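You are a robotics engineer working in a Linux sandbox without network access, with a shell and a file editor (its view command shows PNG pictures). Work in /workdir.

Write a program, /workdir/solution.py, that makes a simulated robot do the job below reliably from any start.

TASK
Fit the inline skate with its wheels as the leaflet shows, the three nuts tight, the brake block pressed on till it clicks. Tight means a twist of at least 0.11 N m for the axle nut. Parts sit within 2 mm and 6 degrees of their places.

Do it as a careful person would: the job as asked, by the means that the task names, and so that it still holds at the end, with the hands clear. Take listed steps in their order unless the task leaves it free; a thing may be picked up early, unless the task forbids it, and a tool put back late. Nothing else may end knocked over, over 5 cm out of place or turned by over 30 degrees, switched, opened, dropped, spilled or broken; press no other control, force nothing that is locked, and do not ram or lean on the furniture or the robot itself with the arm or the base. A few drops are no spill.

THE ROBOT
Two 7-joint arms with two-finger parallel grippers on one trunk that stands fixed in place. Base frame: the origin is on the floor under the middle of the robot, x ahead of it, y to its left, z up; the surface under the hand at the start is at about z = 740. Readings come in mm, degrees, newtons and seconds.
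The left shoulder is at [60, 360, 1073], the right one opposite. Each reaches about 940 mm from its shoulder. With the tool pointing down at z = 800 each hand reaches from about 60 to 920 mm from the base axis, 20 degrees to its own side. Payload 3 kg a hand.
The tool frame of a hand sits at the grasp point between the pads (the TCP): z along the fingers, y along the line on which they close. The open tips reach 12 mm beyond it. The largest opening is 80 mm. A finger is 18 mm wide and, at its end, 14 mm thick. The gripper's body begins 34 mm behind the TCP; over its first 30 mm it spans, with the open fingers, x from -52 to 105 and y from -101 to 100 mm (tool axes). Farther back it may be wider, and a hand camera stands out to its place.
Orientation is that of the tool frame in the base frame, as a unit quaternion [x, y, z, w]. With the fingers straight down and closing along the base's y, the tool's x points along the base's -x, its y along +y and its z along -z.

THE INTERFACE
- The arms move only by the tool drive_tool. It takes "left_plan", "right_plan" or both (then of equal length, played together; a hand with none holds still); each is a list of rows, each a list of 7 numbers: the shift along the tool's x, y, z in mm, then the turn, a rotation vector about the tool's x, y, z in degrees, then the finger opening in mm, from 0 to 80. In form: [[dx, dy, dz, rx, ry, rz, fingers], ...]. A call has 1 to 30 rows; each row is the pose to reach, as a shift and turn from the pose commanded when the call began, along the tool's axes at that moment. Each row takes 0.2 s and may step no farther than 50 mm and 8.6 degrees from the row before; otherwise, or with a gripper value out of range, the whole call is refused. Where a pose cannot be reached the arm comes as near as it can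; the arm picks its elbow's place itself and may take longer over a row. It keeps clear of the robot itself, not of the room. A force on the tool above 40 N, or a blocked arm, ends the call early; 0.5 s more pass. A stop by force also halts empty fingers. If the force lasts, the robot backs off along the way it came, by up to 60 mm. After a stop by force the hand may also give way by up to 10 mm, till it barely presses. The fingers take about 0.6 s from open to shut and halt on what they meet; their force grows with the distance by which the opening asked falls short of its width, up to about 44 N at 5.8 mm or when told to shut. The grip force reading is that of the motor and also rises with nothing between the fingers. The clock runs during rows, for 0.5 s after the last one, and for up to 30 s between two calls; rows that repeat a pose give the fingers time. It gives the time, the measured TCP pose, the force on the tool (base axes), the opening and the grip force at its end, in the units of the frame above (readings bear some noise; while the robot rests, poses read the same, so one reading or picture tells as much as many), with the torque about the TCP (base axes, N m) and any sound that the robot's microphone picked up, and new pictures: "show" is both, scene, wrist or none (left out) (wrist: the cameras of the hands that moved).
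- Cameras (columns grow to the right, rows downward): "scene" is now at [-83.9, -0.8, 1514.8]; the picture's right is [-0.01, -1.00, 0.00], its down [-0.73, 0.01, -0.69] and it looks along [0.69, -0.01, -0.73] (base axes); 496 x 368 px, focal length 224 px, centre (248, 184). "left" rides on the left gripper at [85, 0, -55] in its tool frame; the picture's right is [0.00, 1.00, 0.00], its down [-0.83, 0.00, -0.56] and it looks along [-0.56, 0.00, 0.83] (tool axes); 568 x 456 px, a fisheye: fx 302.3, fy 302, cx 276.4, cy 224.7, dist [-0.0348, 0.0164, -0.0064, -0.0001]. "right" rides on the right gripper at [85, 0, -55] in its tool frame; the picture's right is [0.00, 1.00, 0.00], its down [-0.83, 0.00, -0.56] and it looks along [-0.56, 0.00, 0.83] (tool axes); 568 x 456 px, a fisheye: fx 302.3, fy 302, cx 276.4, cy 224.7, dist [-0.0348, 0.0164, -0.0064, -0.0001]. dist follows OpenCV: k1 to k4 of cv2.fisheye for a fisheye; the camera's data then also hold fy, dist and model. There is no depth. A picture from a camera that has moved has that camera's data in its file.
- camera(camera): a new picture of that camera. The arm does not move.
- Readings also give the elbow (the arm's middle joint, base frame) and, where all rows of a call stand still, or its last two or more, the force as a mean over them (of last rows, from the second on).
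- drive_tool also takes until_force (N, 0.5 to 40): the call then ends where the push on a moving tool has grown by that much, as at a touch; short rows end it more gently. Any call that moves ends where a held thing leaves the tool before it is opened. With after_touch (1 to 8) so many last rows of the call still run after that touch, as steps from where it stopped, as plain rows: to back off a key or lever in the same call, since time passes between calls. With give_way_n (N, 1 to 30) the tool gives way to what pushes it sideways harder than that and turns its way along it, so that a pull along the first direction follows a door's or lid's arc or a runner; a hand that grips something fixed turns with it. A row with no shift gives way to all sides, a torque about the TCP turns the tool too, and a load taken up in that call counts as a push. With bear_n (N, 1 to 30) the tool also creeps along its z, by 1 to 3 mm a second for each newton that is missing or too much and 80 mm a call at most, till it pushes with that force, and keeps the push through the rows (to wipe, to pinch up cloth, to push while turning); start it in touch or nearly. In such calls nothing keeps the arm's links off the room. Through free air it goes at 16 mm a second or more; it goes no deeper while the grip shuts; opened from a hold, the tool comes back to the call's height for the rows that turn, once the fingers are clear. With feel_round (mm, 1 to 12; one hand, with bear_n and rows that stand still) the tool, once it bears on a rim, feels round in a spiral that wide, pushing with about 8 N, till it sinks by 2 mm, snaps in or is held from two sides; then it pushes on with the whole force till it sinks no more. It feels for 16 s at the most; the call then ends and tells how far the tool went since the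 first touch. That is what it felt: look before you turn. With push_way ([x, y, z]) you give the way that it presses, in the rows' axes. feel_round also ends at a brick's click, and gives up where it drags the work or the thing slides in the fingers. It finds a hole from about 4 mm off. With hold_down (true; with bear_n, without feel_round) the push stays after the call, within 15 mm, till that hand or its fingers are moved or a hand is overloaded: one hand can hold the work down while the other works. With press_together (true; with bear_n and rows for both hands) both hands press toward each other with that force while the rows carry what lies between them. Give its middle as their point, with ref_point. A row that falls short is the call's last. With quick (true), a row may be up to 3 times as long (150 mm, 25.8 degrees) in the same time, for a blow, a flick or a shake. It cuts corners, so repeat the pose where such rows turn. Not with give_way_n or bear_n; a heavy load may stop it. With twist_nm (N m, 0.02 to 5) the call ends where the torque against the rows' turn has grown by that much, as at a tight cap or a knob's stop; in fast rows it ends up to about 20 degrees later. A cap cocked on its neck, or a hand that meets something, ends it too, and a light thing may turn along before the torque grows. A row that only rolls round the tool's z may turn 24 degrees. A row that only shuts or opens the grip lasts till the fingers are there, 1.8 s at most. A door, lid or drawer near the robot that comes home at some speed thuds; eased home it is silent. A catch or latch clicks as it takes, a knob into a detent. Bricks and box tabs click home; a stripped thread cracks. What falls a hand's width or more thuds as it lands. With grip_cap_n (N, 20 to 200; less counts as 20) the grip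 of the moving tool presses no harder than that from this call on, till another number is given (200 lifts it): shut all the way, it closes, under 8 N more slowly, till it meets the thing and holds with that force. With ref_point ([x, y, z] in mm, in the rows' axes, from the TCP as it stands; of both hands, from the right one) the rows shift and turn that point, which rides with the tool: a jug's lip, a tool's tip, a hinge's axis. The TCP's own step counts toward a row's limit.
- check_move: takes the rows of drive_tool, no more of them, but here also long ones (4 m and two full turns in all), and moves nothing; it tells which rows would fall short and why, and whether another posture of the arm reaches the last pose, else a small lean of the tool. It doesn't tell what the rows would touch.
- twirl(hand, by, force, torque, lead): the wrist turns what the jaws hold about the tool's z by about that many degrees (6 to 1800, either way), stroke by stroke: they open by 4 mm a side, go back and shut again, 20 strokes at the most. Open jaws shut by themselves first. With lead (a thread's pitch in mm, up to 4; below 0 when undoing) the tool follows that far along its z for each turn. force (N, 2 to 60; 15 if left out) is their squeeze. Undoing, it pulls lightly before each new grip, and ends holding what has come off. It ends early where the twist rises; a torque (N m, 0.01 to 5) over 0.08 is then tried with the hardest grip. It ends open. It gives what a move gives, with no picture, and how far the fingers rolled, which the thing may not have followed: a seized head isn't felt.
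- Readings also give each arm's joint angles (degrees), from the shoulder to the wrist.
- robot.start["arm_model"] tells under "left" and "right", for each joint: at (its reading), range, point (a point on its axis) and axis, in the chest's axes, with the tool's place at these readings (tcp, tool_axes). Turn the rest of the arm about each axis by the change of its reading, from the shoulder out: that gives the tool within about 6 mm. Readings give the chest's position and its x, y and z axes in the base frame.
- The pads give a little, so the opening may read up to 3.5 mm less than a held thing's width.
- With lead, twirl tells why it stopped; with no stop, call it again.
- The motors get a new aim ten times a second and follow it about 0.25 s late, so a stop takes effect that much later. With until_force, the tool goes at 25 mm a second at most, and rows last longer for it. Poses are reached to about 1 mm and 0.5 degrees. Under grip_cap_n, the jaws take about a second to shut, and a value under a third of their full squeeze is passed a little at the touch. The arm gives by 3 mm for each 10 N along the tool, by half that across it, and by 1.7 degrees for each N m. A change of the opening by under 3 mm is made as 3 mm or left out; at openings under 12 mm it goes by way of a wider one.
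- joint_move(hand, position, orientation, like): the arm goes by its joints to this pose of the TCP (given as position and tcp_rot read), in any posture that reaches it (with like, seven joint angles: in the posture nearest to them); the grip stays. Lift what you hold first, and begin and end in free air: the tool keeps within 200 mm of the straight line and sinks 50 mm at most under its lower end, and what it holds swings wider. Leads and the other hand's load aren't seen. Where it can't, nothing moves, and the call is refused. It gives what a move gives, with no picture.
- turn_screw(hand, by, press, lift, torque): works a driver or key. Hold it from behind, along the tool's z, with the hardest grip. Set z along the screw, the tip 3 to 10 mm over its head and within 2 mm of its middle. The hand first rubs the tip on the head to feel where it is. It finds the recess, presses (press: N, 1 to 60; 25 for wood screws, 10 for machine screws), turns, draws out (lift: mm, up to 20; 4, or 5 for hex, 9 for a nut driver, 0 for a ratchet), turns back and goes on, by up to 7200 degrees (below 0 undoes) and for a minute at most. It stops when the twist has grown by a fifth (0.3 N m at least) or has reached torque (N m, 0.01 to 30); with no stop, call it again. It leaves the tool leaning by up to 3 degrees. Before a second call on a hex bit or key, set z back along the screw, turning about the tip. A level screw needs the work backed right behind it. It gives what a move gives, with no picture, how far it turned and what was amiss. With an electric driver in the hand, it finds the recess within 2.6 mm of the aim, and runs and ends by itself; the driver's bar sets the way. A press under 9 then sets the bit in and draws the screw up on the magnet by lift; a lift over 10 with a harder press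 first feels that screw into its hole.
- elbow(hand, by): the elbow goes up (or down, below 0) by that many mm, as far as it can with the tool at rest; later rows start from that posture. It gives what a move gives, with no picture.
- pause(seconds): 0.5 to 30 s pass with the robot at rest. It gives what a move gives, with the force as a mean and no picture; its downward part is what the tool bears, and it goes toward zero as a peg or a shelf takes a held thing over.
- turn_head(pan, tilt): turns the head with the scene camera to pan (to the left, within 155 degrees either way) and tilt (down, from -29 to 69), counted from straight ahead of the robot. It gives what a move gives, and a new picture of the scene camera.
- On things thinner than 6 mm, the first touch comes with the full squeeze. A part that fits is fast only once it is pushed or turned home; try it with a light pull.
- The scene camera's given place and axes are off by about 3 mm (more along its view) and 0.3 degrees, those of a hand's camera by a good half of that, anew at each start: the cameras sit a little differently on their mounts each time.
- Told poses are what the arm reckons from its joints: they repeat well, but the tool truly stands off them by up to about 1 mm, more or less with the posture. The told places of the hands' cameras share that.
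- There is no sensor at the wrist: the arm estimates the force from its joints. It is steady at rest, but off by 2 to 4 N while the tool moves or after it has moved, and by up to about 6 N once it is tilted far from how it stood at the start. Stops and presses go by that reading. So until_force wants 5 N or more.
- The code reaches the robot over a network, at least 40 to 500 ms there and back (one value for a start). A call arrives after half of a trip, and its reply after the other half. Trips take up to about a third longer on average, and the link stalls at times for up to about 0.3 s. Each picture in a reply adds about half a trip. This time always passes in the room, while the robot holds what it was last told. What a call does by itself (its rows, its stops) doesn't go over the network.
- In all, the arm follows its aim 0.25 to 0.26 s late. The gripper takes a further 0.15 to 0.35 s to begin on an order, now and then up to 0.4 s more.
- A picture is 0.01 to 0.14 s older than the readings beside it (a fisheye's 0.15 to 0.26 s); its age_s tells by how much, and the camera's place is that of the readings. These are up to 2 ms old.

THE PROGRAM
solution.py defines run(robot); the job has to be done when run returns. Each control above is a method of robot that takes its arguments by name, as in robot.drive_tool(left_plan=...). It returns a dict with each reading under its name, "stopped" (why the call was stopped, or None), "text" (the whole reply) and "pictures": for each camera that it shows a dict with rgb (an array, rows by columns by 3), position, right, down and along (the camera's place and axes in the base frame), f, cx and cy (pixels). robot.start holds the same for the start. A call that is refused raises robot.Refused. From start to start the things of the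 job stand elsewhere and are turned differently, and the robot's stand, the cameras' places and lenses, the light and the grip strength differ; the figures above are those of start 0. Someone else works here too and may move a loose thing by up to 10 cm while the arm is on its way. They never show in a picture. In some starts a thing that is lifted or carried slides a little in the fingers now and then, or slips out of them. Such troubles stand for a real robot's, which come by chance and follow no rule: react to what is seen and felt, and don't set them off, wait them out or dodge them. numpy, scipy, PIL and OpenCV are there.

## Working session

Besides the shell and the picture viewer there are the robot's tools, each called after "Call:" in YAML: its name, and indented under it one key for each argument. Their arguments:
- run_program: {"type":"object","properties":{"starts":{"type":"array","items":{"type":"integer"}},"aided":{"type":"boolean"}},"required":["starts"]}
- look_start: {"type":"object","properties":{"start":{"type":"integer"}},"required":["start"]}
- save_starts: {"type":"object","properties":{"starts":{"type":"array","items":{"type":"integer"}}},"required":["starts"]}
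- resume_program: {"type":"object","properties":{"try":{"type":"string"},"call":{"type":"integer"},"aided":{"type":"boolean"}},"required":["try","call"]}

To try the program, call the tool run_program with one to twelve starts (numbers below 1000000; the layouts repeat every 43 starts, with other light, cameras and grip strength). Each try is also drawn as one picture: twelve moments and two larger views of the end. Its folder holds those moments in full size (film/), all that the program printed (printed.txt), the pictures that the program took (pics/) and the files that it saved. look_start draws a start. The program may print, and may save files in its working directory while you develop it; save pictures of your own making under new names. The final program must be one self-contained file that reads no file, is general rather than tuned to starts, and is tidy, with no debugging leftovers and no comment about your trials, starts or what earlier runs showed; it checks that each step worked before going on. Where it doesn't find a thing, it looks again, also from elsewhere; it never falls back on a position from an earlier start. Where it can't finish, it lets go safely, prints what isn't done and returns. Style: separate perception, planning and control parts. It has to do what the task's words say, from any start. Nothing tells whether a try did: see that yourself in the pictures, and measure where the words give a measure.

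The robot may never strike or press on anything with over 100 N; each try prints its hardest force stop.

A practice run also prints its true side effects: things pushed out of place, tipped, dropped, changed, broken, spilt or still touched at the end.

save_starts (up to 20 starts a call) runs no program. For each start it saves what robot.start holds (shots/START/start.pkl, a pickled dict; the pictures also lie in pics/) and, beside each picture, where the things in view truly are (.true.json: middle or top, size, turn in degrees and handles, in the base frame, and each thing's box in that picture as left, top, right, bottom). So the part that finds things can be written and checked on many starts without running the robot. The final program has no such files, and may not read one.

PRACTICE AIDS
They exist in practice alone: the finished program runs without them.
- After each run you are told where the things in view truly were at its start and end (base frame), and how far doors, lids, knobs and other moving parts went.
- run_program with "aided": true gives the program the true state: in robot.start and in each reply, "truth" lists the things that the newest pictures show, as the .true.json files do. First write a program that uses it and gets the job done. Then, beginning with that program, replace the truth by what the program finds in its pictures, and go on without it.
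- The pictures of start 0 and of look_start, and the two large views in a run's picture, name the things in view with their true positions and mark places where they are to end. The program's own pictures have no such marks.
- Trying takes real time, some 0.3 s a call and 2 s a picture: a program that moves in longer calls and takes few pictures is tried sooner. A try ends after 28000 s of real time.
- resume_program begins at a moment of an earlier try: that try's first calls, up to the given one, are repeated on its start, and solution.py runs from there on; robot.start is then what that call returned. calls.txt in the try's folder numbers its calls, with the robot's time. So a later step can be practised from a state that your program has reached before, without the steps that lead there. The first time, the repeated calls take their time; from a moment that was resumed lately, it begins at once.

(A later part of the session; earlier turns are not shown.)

```bash
cd /workdir && wc -l src/*.py && cat dev/build.sh && cat src/a_head.py src/b_model.py
```

```text
  103 src/a_head.py
  138 src/b_model.py
  235 src/c_view.py
   34 src/d_cal.py
  106 src/e_detect.py
  266 src/f_plan.py
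  134 src/g_control.py
  438 src/h_job.py
 1454 total
#!/bin/bash
# build.sh [hooks...]: writes solution.py, with dev hooks appended if named
cd /workdir/src; cat a_head.py b_model.py c_view.py d_cal.py e_detect.py f_plan.py g_control.py h_job.py > /workdir/dev/clean.py
cp /workdir/dev/clean.py /workdir/solution.py
for h in "$@"; do cat /workdir/dev/$h.py >> /workdir/solution.py; done
python3 -m py_compile /workdir/solution.py && wc -l /workdir/solution.py
"""Fits an inline skate with its bearings, spacers, wheels, plate, washers, nuts and brake block.

Lengths are in mm, angles in degrees and forces in N. The file has five parts: the model of the
kit and of the robot, perception, planning, control, and the job that ties them together.
"""
from copy import copy
from dataclasses import dataclass, field, replace
from functools import cached_property
from typing import Callable

import cv2
import numpy as np
from scipy import ndimage
from scipy.optimize import least_squares
from scipy.spatial.transform import Rotation

# ---------------------------------------------------------------------------------------------
# Geometry
# ---------------------------------------------------------------------------------------------

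UP = np.array([0.0, 0.0, 1.0])


def vec(x=0.0, y=0.0, z=0.0):
    return np.array([x, y, z], float)


def at_height(point, z):
    return vec(point[0], point[1], z)


def apart(a, b):
    """The distance between two points as seen from above."""
    return float(np.hypot(a[0] - b[0], a[1] - b[1]))


def turn(axis, angle):
    return Rotation.from_euler(axis, angle, degrees=True)


def facing_down(yaw=0.0, pitch=0.0):
    """A tool orientation: fingers down, turned by yaw, their tips swung ahead by pitch."""
    return turn('z', yaw) * turn('y', 180.0 - pitch)


def heading_of(rotation):
    """The yaw of a tool orientation, counted within the range that the wrist can turn through."""
    across = rotation.apply(vec(y=1.0))
    return float((np.degrees(np.arctan2(-across[0], across[1])) + 120.0) % 360.0 - 120.0)


def circle(radius, z, count):
    angle = np.arange(count) * 2 * np.pi / count
    return np.column_stack([radius * np.cos(angle), radius * np.sin(angle), np.full(count, z)])


@dataclass(frozen=True, eq=False)
class Pose:
    position: np.ndarray
    rotation: Rotation = field(default_factory=Rotation.identity)

    def to_world(self, points):
        return np.asarray(points, float) @ self.rotation.as_matrix().T + self.position

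    def to_local(self, points):
        return (np.asarray(points, float) - self.position) @ self.rotation.as_matrix()

    def shifted(self, shift):
        return Pose(self.position + shift, self.rotation)

    def raised_to(self, z):
        return Pose(at_height(self.position, z), self.rotation)

    def compose(self, inner):
        return Pose(self.to_world(inner.position), self.rotation * inner.rotation)

    def relative(self, other):
        return Pose(self.to_local(other.position), self.rotation.inv() * other.rotation)

    @property
    def axis(self):
        return self.rotation.apply(UP)

    @property
    def tilt(self):
        return float(np.degrees(np.arccos(np.clip(self.axis[2], -1.0, 1.0))))

    @property
    def yaw(self):
        ahead = self.rotation.apply(vec(1.0))
        return float(np.degrees(np.arctan2(ahead[1], ahead[0])))


def between(start, goal, step, angle):
    """Tool poses from just after start up to goal, at most one step and one angle apart."""
    headings = [heading_of(pose.rotation) for pose in (start, goal)]
    first, last = (turn('z', -heading) * pose.rotation for heading, pose in zip(headings, (start, goal)))
    swing = (last * first.inv()).as_rotvec(degrees=True)
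    shift, spin = goal.position - start.position, headings[1] - headings[0]
    count = int(np.ceil(max(np.linalg.norm(shift) / step, (abs(spin) + np.linalg.norm(swing)) / angle, 1)))
    return [Pose(start.position + share * shift,
                 turn('z', headings[0] + share * spin) * Rotation.from_rotvec(share * swing, degrees=True) * first)
            for share in np.arange(1, count + 1) / count]


# ---------------------------------------------------------------------------------------------
# Model of the robot, in the axes of a hand's tool
# ---------------------------------------------------------------------------------------------

SIDES = {'left': 1.0, 'right': -1.0}
SHOULDER = vec(60.0, 360.0, 1073.0)
WRIST_BACK, WRIST_OFFSET, ARM_LENGTH = 207.0, 88.0, 719.4
WRIST_MIDDLE = -45.0                    # the middle of the last joint's range
TIP, FINGER_HALF_WIDTH = 12.0, 9.0
WIDEST = 80.0
PITCH_RANGE = (-50.0, 25.0)             # how far a hand can lean with its fingertips on a surface
# Cross-sections of a finger: z, half its width, and from where to where it lies outside the pad.
FINGER_SECTIONS = ((TIP, 8.0, (0.7, 12.0)), (5.0, 9.0, (0.7, 15.0)), (-6.0, 9.0, (0.7, 18.0)),
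                   (-7.0, 9.0, (5.0, 19.0)), (-20.0, 11.0, (10.0, 27.0)), (-34.0, 12.0, (16.0, 36.0)))
HAND_BODY = np.vstack([
    [(x, y, z) for x, z in ((-17, -34), (0, -34), (17, -34), (-25, -50), (25, -50)) for y in range(-100, 101, 10)],
    [(x, y, z) for x, z in ((70, -56), (87, -48), (105, -68), (-30, -45), (-52, -45)) for y in range(-30, 31, 15)],
    circle(60.0, -120.0, 12), circle(60.0, -200.0, 12)])
CAMERA_MOUNT = Pose(vec(85.0, 0.0, -55.0), turn('y', -34.19) * turn('z', 90.0))
LENS_RADIUS, PALM_ROW, PALM_BEND = 300, 422, 0.0007     # the part of a picture that shows the room


# ---------------------------------------------------------------------------------------------
# Model of the kit. Its frame lies on the board under the middle of the plate, x toward the boot.
# ---------------------------------------------------------------------------------------------

@dataclass(frozen=True, eq=False)
class Shape:
    """The edges of a part, about its own z axis."""
    rings: tuple = ()       # (radius, z) or (radius, z, x, y): circles that show as edges
    drums: tuple = ()       # (radius, bottom, top): cylinders whose flanks show as edges
    covers: tuple = ()      # (radius, bottom, top): cylinders that only hide what is behind them
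    lines: tuple = ()       # (start, end): straight edges

    def raised(self, by):
        return Shape(tuple((radius, z + by, *rest) for radius, z, *rest in self.rings),
                     tuple((radius, bottom + by, top + by) for radius, bottom, top in self.drums),
                     tuple((radius, bottom + by, top + by) for radius, bottom, top in self.covers),
                     tuple((start + by * UP, end + by * UP) for start, end in self.lines))

    def __add__(self, other):
        return Shape(self.rings + other.rings, self.drums + other.drums,
                     self.covers + other.covers, self.lines + other.lines)


def on_both_faces(height, *radii):
    return tuple((radius, z) for radius in radii for z in (-height / 2, height / 2))


def plate_edges(start, end):
    return tuple((vec(x, start, 2.0), vec(x, end, 2.0)) for x in (-16.0, 16.0))


@dataclass(frozen=True, eq=False)
class Kind:
    """A kind of part. Its frame lies in its middle."""
    name: str
    count: int
    shape: Shape
    width: float
    height: float
    grip: float             # how far above its middle the tool holds it
    colour: Callable        # of redness, yellowness and brightness: how well a pixel matches
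    patch: tuple            # the radii between which that colour shows from above
    length: float = 0.0     # by how much it is longer than wide
    has_top: bool = False   # whether it matters which way up it is


BEARING = Kind('bearing', 6, Shape(on_both_faces(7, 6.2, 9.45) + ((11, -3.5), (4.5, 3.5)), ((11, -3.5, 3.5),)),
               width=22, height=7, grip=9.5, patch=(6, 9.5),
               colour=lambda red, yellow, light: (red - yellow / 1.9 > 0.09) & (yellow < 0.05))
SPACER = Kind('spacer', 3, Shape(on_both_faces(10, 6.4, 4.1), ((6.4, -5, 5),)),
              width=13, height=10, grip=8.5, patch=(0, 6.5),
              colour=lambda red, yellow, light: (yellow - 1.9 * red > 0.15) & (yellow > 0.12))
WHEEL = Kind('wheel', 3, Shape(on_both_faces(23, 17.7, 11), covers=((17.7, -11.5, 11.5), (28, -6, 6))),
             width=60, height=23, grip=5.5, patch=(19, 29),
             colour=lambda red, yellow, light: (red > 0.2) & (yellow > 0.12))
PLATE = Kind('plate', 1, Shape(tuple((3.6, 2, 0, y) for y in (-80, 0, 80)), lines=plate_edges(-80, 80)),
             width=32, height=4, grip=9.3, patch=(0, 15), length=162,
             colour=lambda red, yellow, light: (red < -0.09) & (yellow < -0.17))
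WASHER = Kind('washer', 3, Shape(on_both_faces(2, 9, 3.6), ((9, -1, 1),)),
              width=18, height=2, grip=9.5, patch=(4, 9),
              colour=lambda red, yellow, light: (red < -0.05) & (yellow < -0.11) & (light > -0.9))
NUT = Kind('nut', 3, Shape(((10.5, 8), (10.5, -3.3), (3.3, 8), (8, -8), (3.5, -8)), ((10.5, -3.3, 8), (8, -8, -3.3))),
           width=21.5, height=16, grip=10, patch=(0, 10), has_top=True,
           colour=lambda red, yellow, light: (red < -0.08) * (yellow < -0.15) * np.clip(-light, 0, 1))
BLOCK = Kind('brake block', 1, Shape(((17, 11), (17, -12.5), (5.5, -12.5)), ((17, -12.5, 11),)),
             width=34, height=25, grip=14, patch=(0, 16), has_top=True,
             colour=lambda red, yellow, light: (np.abs(red + 0.075) < 0.04) & (yellow - 1.9 * red > 0.03))
WOOD_TINT, WOOD_SPREAD = np.array([0.2, 0.34, 4.9]), np.array([0.11, 0.18, 0.8])

# The axles and the brake stud, from their tips down.
HOLE = Shape(((3.6, 0),))
THREAD = Shape(((2.1, 0),), ((3, -20, -0.8),))
AXLE = THREAD + Shape(((3.9, -20), (3.9, -43.3), (6.9, -45)), ((3.9, -43.3, -20),))
STUD = Shape(((4.3, 0), (5, -17)), ((5, -17, -0.8),))
AXLE_TIPS = {'middle axle': vec(101, -10, 81.5), 'toe axle': vec(101, -90, 81.5), 'heel axle': vec(101, 70, 81.5)}
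STUD_TIP = vec(97.5, 128, 54.5)
SKATE_LEAN = turn('y', 0.9)


@dataclass(frozen=True, eq=False)
class Step:
    """One step of the leaflet."""
    name: str
    kind: Kind
    seat: float             # where the part's middle ends, from the tip of its axle or stud
    caught: float           # how far its underside must pass that tip for it to be threaded
    press: float = 0.0      # the force that brings it down while it is held
    prod: float = None      # the opening at which the fingertips then push it home


LOWER_BEARING = Step('lower bearing', BEARING, seat=-39.7, caught=3, press=28, prod=12)
SPACER_STEP = Step('spacer', SPACER, seat=-31.2, caught=33, press=10)
WHEEL_STEP = Step('wheel', WHEEL, seat=-31.3, caught=30, press=20, prod=24)
UPPER_BEARING = Step('upper bearing', BEARING, seat=-22.7, caught=8, prod=12)
PLATE_STEP = Step('plate', PLATE, seat=-16.5, caught=15.5, press=10)
WASHER_STEP = Step('washer', WASHER, seat=-13.6, caught=8, press=6)
NUT_STEP = Step('nut', NUT, seat=-4.7, caught=2)
BLOCK_STEP = Step('brake block', BLOCK, seat=-3.5, caught=2.5, press=18, prod=0)
THREAD_PITCH, THREAD_TURNS = 1.0, 5.4   # a nut runs freely for at least so many turns
TIGHTENING_TORQUE = 0.22                # N m, twice what the task asks

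TABLE_HEIGHT, BOARD_THICKNESS = 740.0, 12.0
BOARD = (-45.0, 295.0, -440.0, 440.0)
PEG_ROWS = ((BEARING, 0, 11.5), (BEARING, 60, 11.5), (SPACER, 120, 13.0), (WASHER, 180, 13.0))
PEGGED = [(kind, vec(x, y, z)) for kind, x, z in PEG_ROWS for y in (215, 280, 345)]
PLATE_REST = vec(0, 0, 12.0)
PEGS = [place[:2] for _, place in PEGGED] + [(20, y) for y in (-215, -275, -335)]
# What stands about the parts: x from, x to, y from, y to, height.
SKATE = ((136, 270, -45, 142, 96), (136, 222, -130, -45, 90),       # boot
         (62, 140, -118, 152, 38), (70, 132, -121, 101, 64),        # cradle and frame, wheels
         (90, 112, -101, 81, 86), (80, 115, 111, 145, 64))          # nuts, brake block
RAILS = ((-22, 22, -52, -38, 12), (-22, 22, 38, 52, 12))
SURROUNDINGS = ((170, 480, 452, 640, 115),) + tuple(                # basket, leaning leaflet
    (335 + 0.33 * (height - 10), 560, -290, 295, height) for height in (10, 40, 70, 100, 140, 190, 255))
```

```bash
cd /workdir && cat src/c_view.py src/d_cal.py src/e_detect.py
```

```text
# ---------------------------------------------------------------------------------------------
# Perception
# ---------------------------------------------------------------------------------------------

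EDGE_FLOOR = 2.0            # grey levels a pixel: weaker gradients count as grain
RUN_PIXELS = 7.0            # the length of one run of an outline
CLEAR_SUPPORT, FAINT_SUPPORT = 0.55, 0.36
LEVEL = 4.0                 # a part that leans by less counts as level
SEARCH_AREA = (-130, 420, -530, 530)


class View:
    """One picture of a hand's camera, with the pose and the opening that the hand had."""

    def __init__(self, picture, tool, opening, mount):
        self.picture, self.tool, self.opening = picture, tool, opening
        self.camera = tool.compose(mount)
        self.focal = np.array([picture['f'], picture['fy']])
        self.centre = np.array([picture['cx'], picture['cy']])
        self.rgb = picture['rgb'].astype(np.float32)

    def remounted(self, mount):
        """The same picture, for a camera that sits on the hand as given."""
        view = copy(self)
        view.camera = self.tool.compose(mount)
        return view

    def carried_to(self, tool):
        """The same picture, as it would show a held part with the hand at another pose."""
        view = copy(self)
        view.tool, view.camera = tool, tool.compose(self.tool.relative(self.camera))
        return view

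    def project(self, points):
        local = self.camera.to_local(points)
        across = np.maximum(np.hypot(local[..., 0], local[..., 1]), 1e-9)
        angle = np.arctan2(across, local[..., 2])
        k1, k2, k3, k4 = self.picture['dist']
        square = angle * angle
        radius = angle * (1 + square * (k1 + square * (k2 + square * (k3 + square * k4))))
        return self.centre + self.focal * local[..., :2] * (radius / across)[..., None]

    @staticmethod
    def sample(image, pixels):
        """The values of an image at pixel places of any array shape."""
        flat = pixels.reshape(-1, 2).astype(np.float32)
        count = len(flat)
        padded = np.pad(flat, ((0, -count % 1024 + 1024), (0, 0))).reshape(-1, 1024, 2)
        values = cv2.remap(image, padded, None, cv2.INTER_LINEAR)
        return values.reshape(padded.shape[0] * 1024, -1)[:count].reshape(
            pixels.shape[:-1] + image.shape[2:])

    def sees(self, points):
        """Which points fall in the picture, clear of the hand itself."""
        return self.sample(self.open_sight, self.project(points)) > 0.99

    @cached_property
    def open_sight(self):
        rows, columns = self.rgb.shape[:2]
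        mask = np.zeros((rows, columns), np.uint8)
        cv2.circle(mask, tuple(int(v) for v in self.centre), LENS_RADIUS, 1, -1)
        palm = PALM_ROW - PALM_BEND * (np.arange(columns) - self.centre[0]) ** 2
        mask[np.arange(rows)[:, None] > palm] = mask[:3] = mask[:, :3] = mask[:, -3:] = 0
        for side in (-1, 1):
            corners = [self.project(self.tool.to_world(
                [(x, side * (self.opening / 2 + y), z) for x in (-half, half) for y in span]))
                for z, half, span in FINGER_SECTIONS]
            for lower, upper in zip(corners, corners[1:]):
                hull = cv2.convexHull(np.vstack([lower, upper]).round().astype(np.int32))
                cv2.fillConvexPoly(mask, hull, 0)
        return cv2.erode(mask, np.ones((3, 3), np.uint8)).astype(np.float32)

    @cached_property
    def slopes(self):
        """The gradients of brightness and of two colour differences, by their local strength."""
        red, green, blue = cv2.split(cv2.GaussianBlur(self.rgb, (0, 0), 0.7))
        channels = cv2.merge([(red + 2 * green + blue) / 4, 1.5 * (red - green), green - blue])
        along_u = cv2.Sobel(channels, cv2.CV_32F, 1, 0) / 8
        along_v = cv2.Sobel(channels, cv2.CV_32F, 0, 1) / 8
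        energy = cv2.GaussianBlur((along_u ** 2 + along_v ** 2).sum(axis=2), (0, 0), 3.0)
        scale = 1 / np.sqrt(energy + EDGE_FLOOR ** 2)[..., None]
        return along_u * scale, along_v * scale

    @cached_property
    def tints(self):
        """Redness, yellowness and brightness of each pixel, as logarithms against the bare board."""
        smooth = cv2.GaussianBlur(self.rgb, (0, 0), 0.7)
        red, green, blue = np.log(smooth + 6).transpose(2, 0, 1)
        tints = np.dstack([red - green, green - blue, green])
        exposed = smooth[..., 0] < 247
        wood = exposed & (self.open_sight > 0) & (np.abs(tints - WOOD_TINT) < WOOD_SPREAD).all(axis=2)
        reference = np.median(tints[wood], axis=0) if wood.sum() > 2000 else WOOD_TINT
        return np.where(exposed[..., None], tints - reference, 0.0).astype(np.float32)

    def edge_strength(self, pixels, normals):
        """How strongly runs of pixels (last but one axis) lie on an edge with these normals."""
        along_u, along_v = (self.sample(slope, pixels) for slope in self.slopes)
        across = along_u * normals[..., :1] + along_v * normals[..., 1:]
        return np.linalg.norm(across.mean(axis=-2), axis=-1)


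def hidden_by_drums(points, eye, drums):
    """Which points are hidden from the eye by the drums of a shape, all in the shape's frame."""
    way = eye - points
    rise = np.where(np.abs(way[..., 2]) < 1e-6, 1e-6, way[..., 2])
    nearest = -(points[..., :2] * way[..., :2]).sum(-1) / ((way[..., :2] ** 2).sum(-1) + 1e-9)
    hidden = np.zeros(points.shape[:-1], bool)
    for radius, bottom, top in drums:
        ends = np.sort([(z - points[..., 2]) / rise for z in (bottom + 0.1, top - 0.1)], axis=0)
        first, last = np.maximum(ends[0], 0.0), np.minimum(ends[1], 1.0)
        closest = points + way * np.clip(nearest, first, np.maximum(first, last))[..., None]
        hidden |= (first < last) & (np.hypot(closest[..., 0], closest[..., 1]) < radius - 0.1)
    return hidden


def outline(shape, eye, run):
    """The edges of a shape that show from the eye, cut into runs of four points."""
    bearing = np.arctan2(eye[1], eye[0])
    curves = []
    for radius, z, *offset in shape.rings:
        count = 4 * int(np.clip(2 * np.pi * radius / run, 8, 40))
        angle = bearing + (np.arange(count) + 0.5) * 2 * np.pi / count
        ring = np.column_stack([radius * np.cos(angle), radius * np.sin(angle), np.full(count, z)])
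        curves.append(ring + vec(*offset))
    lines = list(shape.lines)
    for radius, bottom, top in shape.drums:
        if top - bottom > 3 and np.hypot(*eye[:2]) > 2 * radius:
            for side in (-1, 1):
                angle = bearing + side * np.arccos(radius / np.hypot(*eye[:2]))
                foot = radius * vec(np.cos(angle), np.sin(angle))
                lines.append((foot + UP * (bottom + 0.5), foot + UP * (top - 0.5)))
    for start, end in np.array(lines, float):
        way = (end - start) / np.linalg.norm(end - start)
        seen = np.linalg.norm(np.cross(end - start, eye - start)) / np.linalg.norm(eye - start)
        count = 4 * int(np.clip(round(seen / run), 1, 24))
        curves.append(np.linspace(start + 0.2 * way, end - 0.2 * way, count))
    runs = np.vstack(curves).reshape(-1, 4, 3)
    return runs[~hidden_by_drums(runs, eye, shape.drums + shape.covers).any(axis=1)]


class Trace:
    """The outline that a shape would have in one view."""

    def __init__(self, view, shape, pose):
        eye = pose.to_local(view.camera.position)
        runs = outline(shape, eye, RUN_PIXELS * np.linalg.norm(eye) / view.focal[0])
        self.view = view
        self.runs = runs[view.sees(pose.to_world(runs)).all(axis=1)]
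        tangents = np.gradient(view.project(pose.to_world(self.runs)), axis=1)
        normals = np.stack([-tangents[..., 1], tangents[..., 0]], axis=-1)
        self.normals = normals / (np.linalg.norm(normals, axis=-1, keepdims=True) + 1e-9)

    def pixels(self, pose):
        return self.view.project(pose.to_world(self.runs))

    def scores(self, pose, shifts):
        """The summed edge strength for each shift of the pose."""
        pixels = self.view.project(pose.to_world(self.runs) + shifts[:, None, None])
        return self.view.edge_strength(pixels, self.normals).sum(axis=1)

    def offsets(self, pose):
        """For each run: how many pixels beside it the nearest edge lies, and how clear that is."""
        steps = np.arange(-2.5, 2.6, 0.5)
        pixels = self.pixels(pose) + steps[:, None, None, None] * self.normals
        profile = self.view.edge_strength(pixels, self.normals)
        before, middle, after = profile[:-2], profile[1:-1], profile[2:]
        peaks = np.where((middle > before) & (middle >= after), middle, 0.0)
        best = np.argmax(peaks * np.exp(-steps[1:-1, None] ** 2 / 6), axis=0), np.arange(len(self.runs))
        bend = np.minimum(before[best] - 2 * middle[best] + after[best], -1e-6)
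        between = np.clip((before[best] - after[best]) / (2 * bend), -0.5, 0.5)
        return steps[1:-1][best[0]] + 0.5 * between, np.clip((peaks[best] - 0.25) / 0.5, 0.0, 1.0)


@dataclass(frozen=True)
class Fit:
    """A pose found in pictures."""
    pose: Pose
    support: float = 0.0    # the share of the outline that lies on edges
    runs: int = 0           # how many runs of outline were in sight

    @property
    def evidence(self):
        return (self.support - 0.3) * self.runs


def nudged(pose, change):
    """A pose shifted along, and then turned about, the base's axes."""
    return Pose(pose.position + change[:3], Rotation.from_rotvec(change[3:], degrees=True) * pose.rotation)


def best_shift(views, shape, pose, reach, rise=0.0):
    """The pose within reach sideways and within rise in height whose outline meets most edges."""
    traces = [Trace(view, shape, pose) for view in views]
    step = max(0.5, 1.6 * min(np.linalg.norm(view.camera.position - pose.position) / view.focal[0]
                              for view in views))
    level, upright = (np.arange(-round(span / step), round(span / step) + 1) * step for span in (reach, rise))
    shifts = np.stack(np.meshgrid(level, level, upright), axis=-1).reshape(-1, 3)
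    shifts = shifts[np.hypot(shifts[:, 0], shifts[:, 1]) <= reach + step / 2]
    scores = sum(trace.scores(pose, shifts) for trace in traces)
    return pose.shifted(shifts[np.argmax(scores)])


def refine(views, shape, pose, freedom):
    """Draws a shape's outline onto the nearest edges in all views.

    freedom tells how far the pose may well be off: three shifts and three turns.
    """
    freedom = np.maximum(np.array(freedom, float), 1e-6)
    change = np.zeros(6)
    for width in (1.2, 0.8, 0.6, 0.6):
        current = nudged(pose, change)
        traces = [trace for trace in (Trace(view, shape, current) for view in views) if len(trace.runs)]
        if not traces:
            return Fit(pose)
        offsets, clarity = (np.concatenate(values) for values in zip(*(t.offsets(current) for t in traces)))
        slopes = np.column_stack([np.concatenate([
            ((t.pixels(nudged(pose, change + 0.1 * unit)) - t.pixels(current)) * t.normals).sum(-1).mean(-1)
            for t in traces]) / 0.1 for unit in np.eye(6)])
        step = np.zeros(6)
        for _ in range(4):
            misses = offsets - slopes @ step
            weights = clarity / (1 + (misses / width) ** 2) ** 2
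            normal = slopes.T @ (slopes * weights[:, None]) + np.diag(freedom ** -2)
            step = np.linalg.solve(normal, slopes.T @ (weights * offsets) - change / freedom ** 2)
        change += step
    support = np.sum(clarity * np.exp(-(misses / 0.9) ** 2)) / max(len(misses), 12)
    return Fit(nudged(pose, change), float(support), len(misses))


def locate(views, shape, guess, reach, rise=0.0, tilt=0.0, spin=0.0):
    """Finds a shape near a guess of its pose."""
    start = best_shift(views, shape, guess, reach, rise)
    return refine(views, shape, start, (3.0, 3.0, min(rise, 3.0), tilt, tilt, spin))


def calibrate(views, shape, marks, guess):
    """Finds how the camera sits on the hand, from a level pattern seen with the hand turned various ways.

    The marks are the pattern's places in its own frame, and the guess of that frame must have
    the right height. Returns the camera's mount and the pattern's pose, or None.
    """
    def unpack(values):
        return nudged(CAMERA_MOUNT, values[:6]), nudged(guess, np.insert(values[6:], 3, (0.0, 0.0)))

    def misses(values):
        mount, pattern = unpack(values)
        errors = [view.remounted(mount).project(pattern.to_world(mark)) - pixel
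                  for view, mark, pixel in sightings]
        return np.append(np.ravel(errors) / 0.4, values / (3, 3, 3, 0.2, 0.2, 0.2, 9, 9, 0.25, 3))

    values = np.zeros(10)
    for reach in (9.0, 2.5):
        mount, pattern = unpack(values)
        sightings = []
        for view in views:
            mounted = view.remounted(mount)
            for mark in marks:
                place = pattern.to_world(mark)
                if np.linalg.norm(place - mounted.camera.position) < 240:
                    fit = locate([mounted], shape, Pose(place), reach)
                    if fit.support > 0.45:
                        sightings.append((view, mark, mounted.project(fit.pose.position)))
        if len(sightings) < 7:
            return None
        result = least_squares(misses, values, loss='soft_l1')
        values = result.x
    return unpack(values) if np.median(np.abs(result.fun[:-10])) < 1.5 else None


@dataclass(frozen=True, eq=False)
class Thing:
    """A part that still lies about."""
    kind: Kind
    pose: Pose


def colour_response(views, kind, frame, area, z, cell=1.5):
    """How much each place of a level area looks like a patch of a kind's colour.

    Returns the places, the responses, and the turn of the patch that answered best.
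    """
    xs, ys = np.arange(area[0], area[1], cell), np.arange(area[2], area[3], cell)
    places = np.stack(np.meshgrid(xs, ys, [z], indexing='ij'), axis=-1)[:, :, 0]
    points = frame.to_world(places)
    inner, outer = kind.patch
    span = np.arange(-(count := int((outer + 12 + kind.length / 2) / cell)), count + 1) * cell
    offsets = np.stack(np.meshgrid(span, span, [0.0], indexing='ij'), axis=-1)[:, :, 0]
    best, turns = np.zeros(places.shape[:2]), np.zeros(places.shape[:2])
    for view in views:
        way = view.camera.position - points
        seen = view.sees(points) & (way[..., 2] > 0.55 * np.linalg.norm(way, axis=-1))
        match = seen * view.sample(kind.colour(*view.tints.transpose(2, 0, 1)).astype(np.float32),
                                   view.project(points))
        for angle in range(-90, 90, 6) if kind.length else (0,):
            local = Pose(vec(), turn('z', angle)).to_local(offsets)
            radius = np.hypot(local[..., 0], np.maximum(np.abs(local[..., 1]) - kind.length / 2, 0))
            patch, border = (inner <= radius) & (radius <= outer), np.abs(radius - outer - 8) <= 3
            response = cv2.filter2D(match, -1, patch / patch.sum() - border / border.sum())
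            turns = np.where(response > best, angle, turns)
            best = np.maximum(best, response)
    return places, best, turns


def find_kit(view):
    """The kit's frame, from the pattern of the six red bearings in one view, or None."""
    marks = np.array([place for kind, place in PEGGED if kind is BEARING])
    middle, board, cell = marks.mean(axis=0), TABLE_HEIGHT + BOARD_THICKNESS, 1.5
    below = Pose(at_height(view.camera.position, board))
    places, response, _ = colour_response([view], BEARING, below, (-300, 400, -350, 350), middle[2] + 3.5, cell)
    response = np.minimum(ndimage.maximum_filter(response, 3), 0.5) + 0.2 * response
    best, frame = 0.0, None
    for yaw in range(-40, 41, 2):
        shifts = np.round(turn('z', yaw).apply(marks - middle)[:, :2] / cell).astype(int)
        score = np.mean([np.roll(response, -shift, axis=(0, 1)) for shift in shifts], axis=0)
        if score.max() > best:
            best = score.max()
            found = below.to_world(places[np.unravel_index(score.argmax(), score.shape)])
            frame = Pose(at_height(found - turn('z', yaw).apply(middle), board), turn('z', yaw))
    if frame is None:
        return None
    seen = [locate([view], BEARING.shape, Pose(frame.to_world(mark)), 3.0).support > 0.3 for mark in marks]
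    return frame if sum(seen) >= 5 else None


def recognise(views, kind, guess, reach, rise):
    """Finds a part near a guess, whichever way it lies."""
    def tried(rotation, slack):
        return locate(views, kind.shape, Pose(guess.position, rotation), reach, rise, slack, slack)

    upright = guess.rotation if kind.length else Rotation.identity()
    fits = [tried(upright, 3.0)]
    if kind.has_top:
        fits.append(tried(turn('x', 180), 3.0))
    if not kind.length and guess.tilt > LEVEL:
        fits.append(tried(guess.rotation, 8.0))
    if not kind.length and max(fit.support for fit in fits) < CLEAR_SUPPORT:
        leans = (15, 30, 90) + ((150,) if kind.has_top else ())
        fits += [tried(turn('z', way) * turn('y', lean), 8.0) for lean in leans for way in range(0, 360, 30)]
    best = max(fits, key=lambda fit: fit.evidence)
    if best.pose.tilt > 90 and not kind.has_top:
        best = replace(best, pose=Pose(best.pose.position, best.pose.rotation * turn('x', 180)))
    if best.pose.tilt < LEVEL:
        level = Pose(best.pose.position, turn('z', best.pose.yaw))
        best = refine(views, kind.shape, level, (1, 1, 1, 0, 0, 1.0 if kind.length else 0))
    return best


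def measure_post(views, post, reach):
    """Corrects the place of a post's tip if the views bear it out. Returns their support."""
    fit = locate(views, post.shape(), post.tip, reach, 1.5, 0.3)
    if fit.support > 0.3:
        post.tip = Pose(fit.pose.position, post.tip.rotation)
    return fit.support


def detect(views, kind, site):
    """All parts of a kind that the views show on or beside the board."""
    places, response, turns = colour_response(views, kind, site.kit, SEARCH_AREA, kind.height / 2 + 3)
    response[~site.may_hold_parts(places)] = 0
    peaks = (response == ndimage.maximum_filter(response, int(kind.width * 0.8))) & (response > 0.22)
    fits = []
    for index in sorted(zip(*np.nonzero(peaks)), key=lambda index: -response[index])[:kind.count + 4]:
        guess = site.kit.compose(Pose(places[index] - 3 * UP, turn('z', turns[index])))
        near = sorted((view for view in views if view.sees(guess.position[None])[0]),
                      key=lambda view: apart(view.camera.position, guess.position))
        if near:
            fits.append(recognise(near[:3], kind, guess, 9.0, 12.0))
    things = []
    for fit in sorted(fits, key=lambda fit: -fit.support):
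        if fit.support > FAINT_SUPPORT and all(
                apart(fit.pose.position, thing.pose.position) > 0.7 * kind.width for thing in things):
            things.append(Thing(kind, fit.pose))
    return things
```

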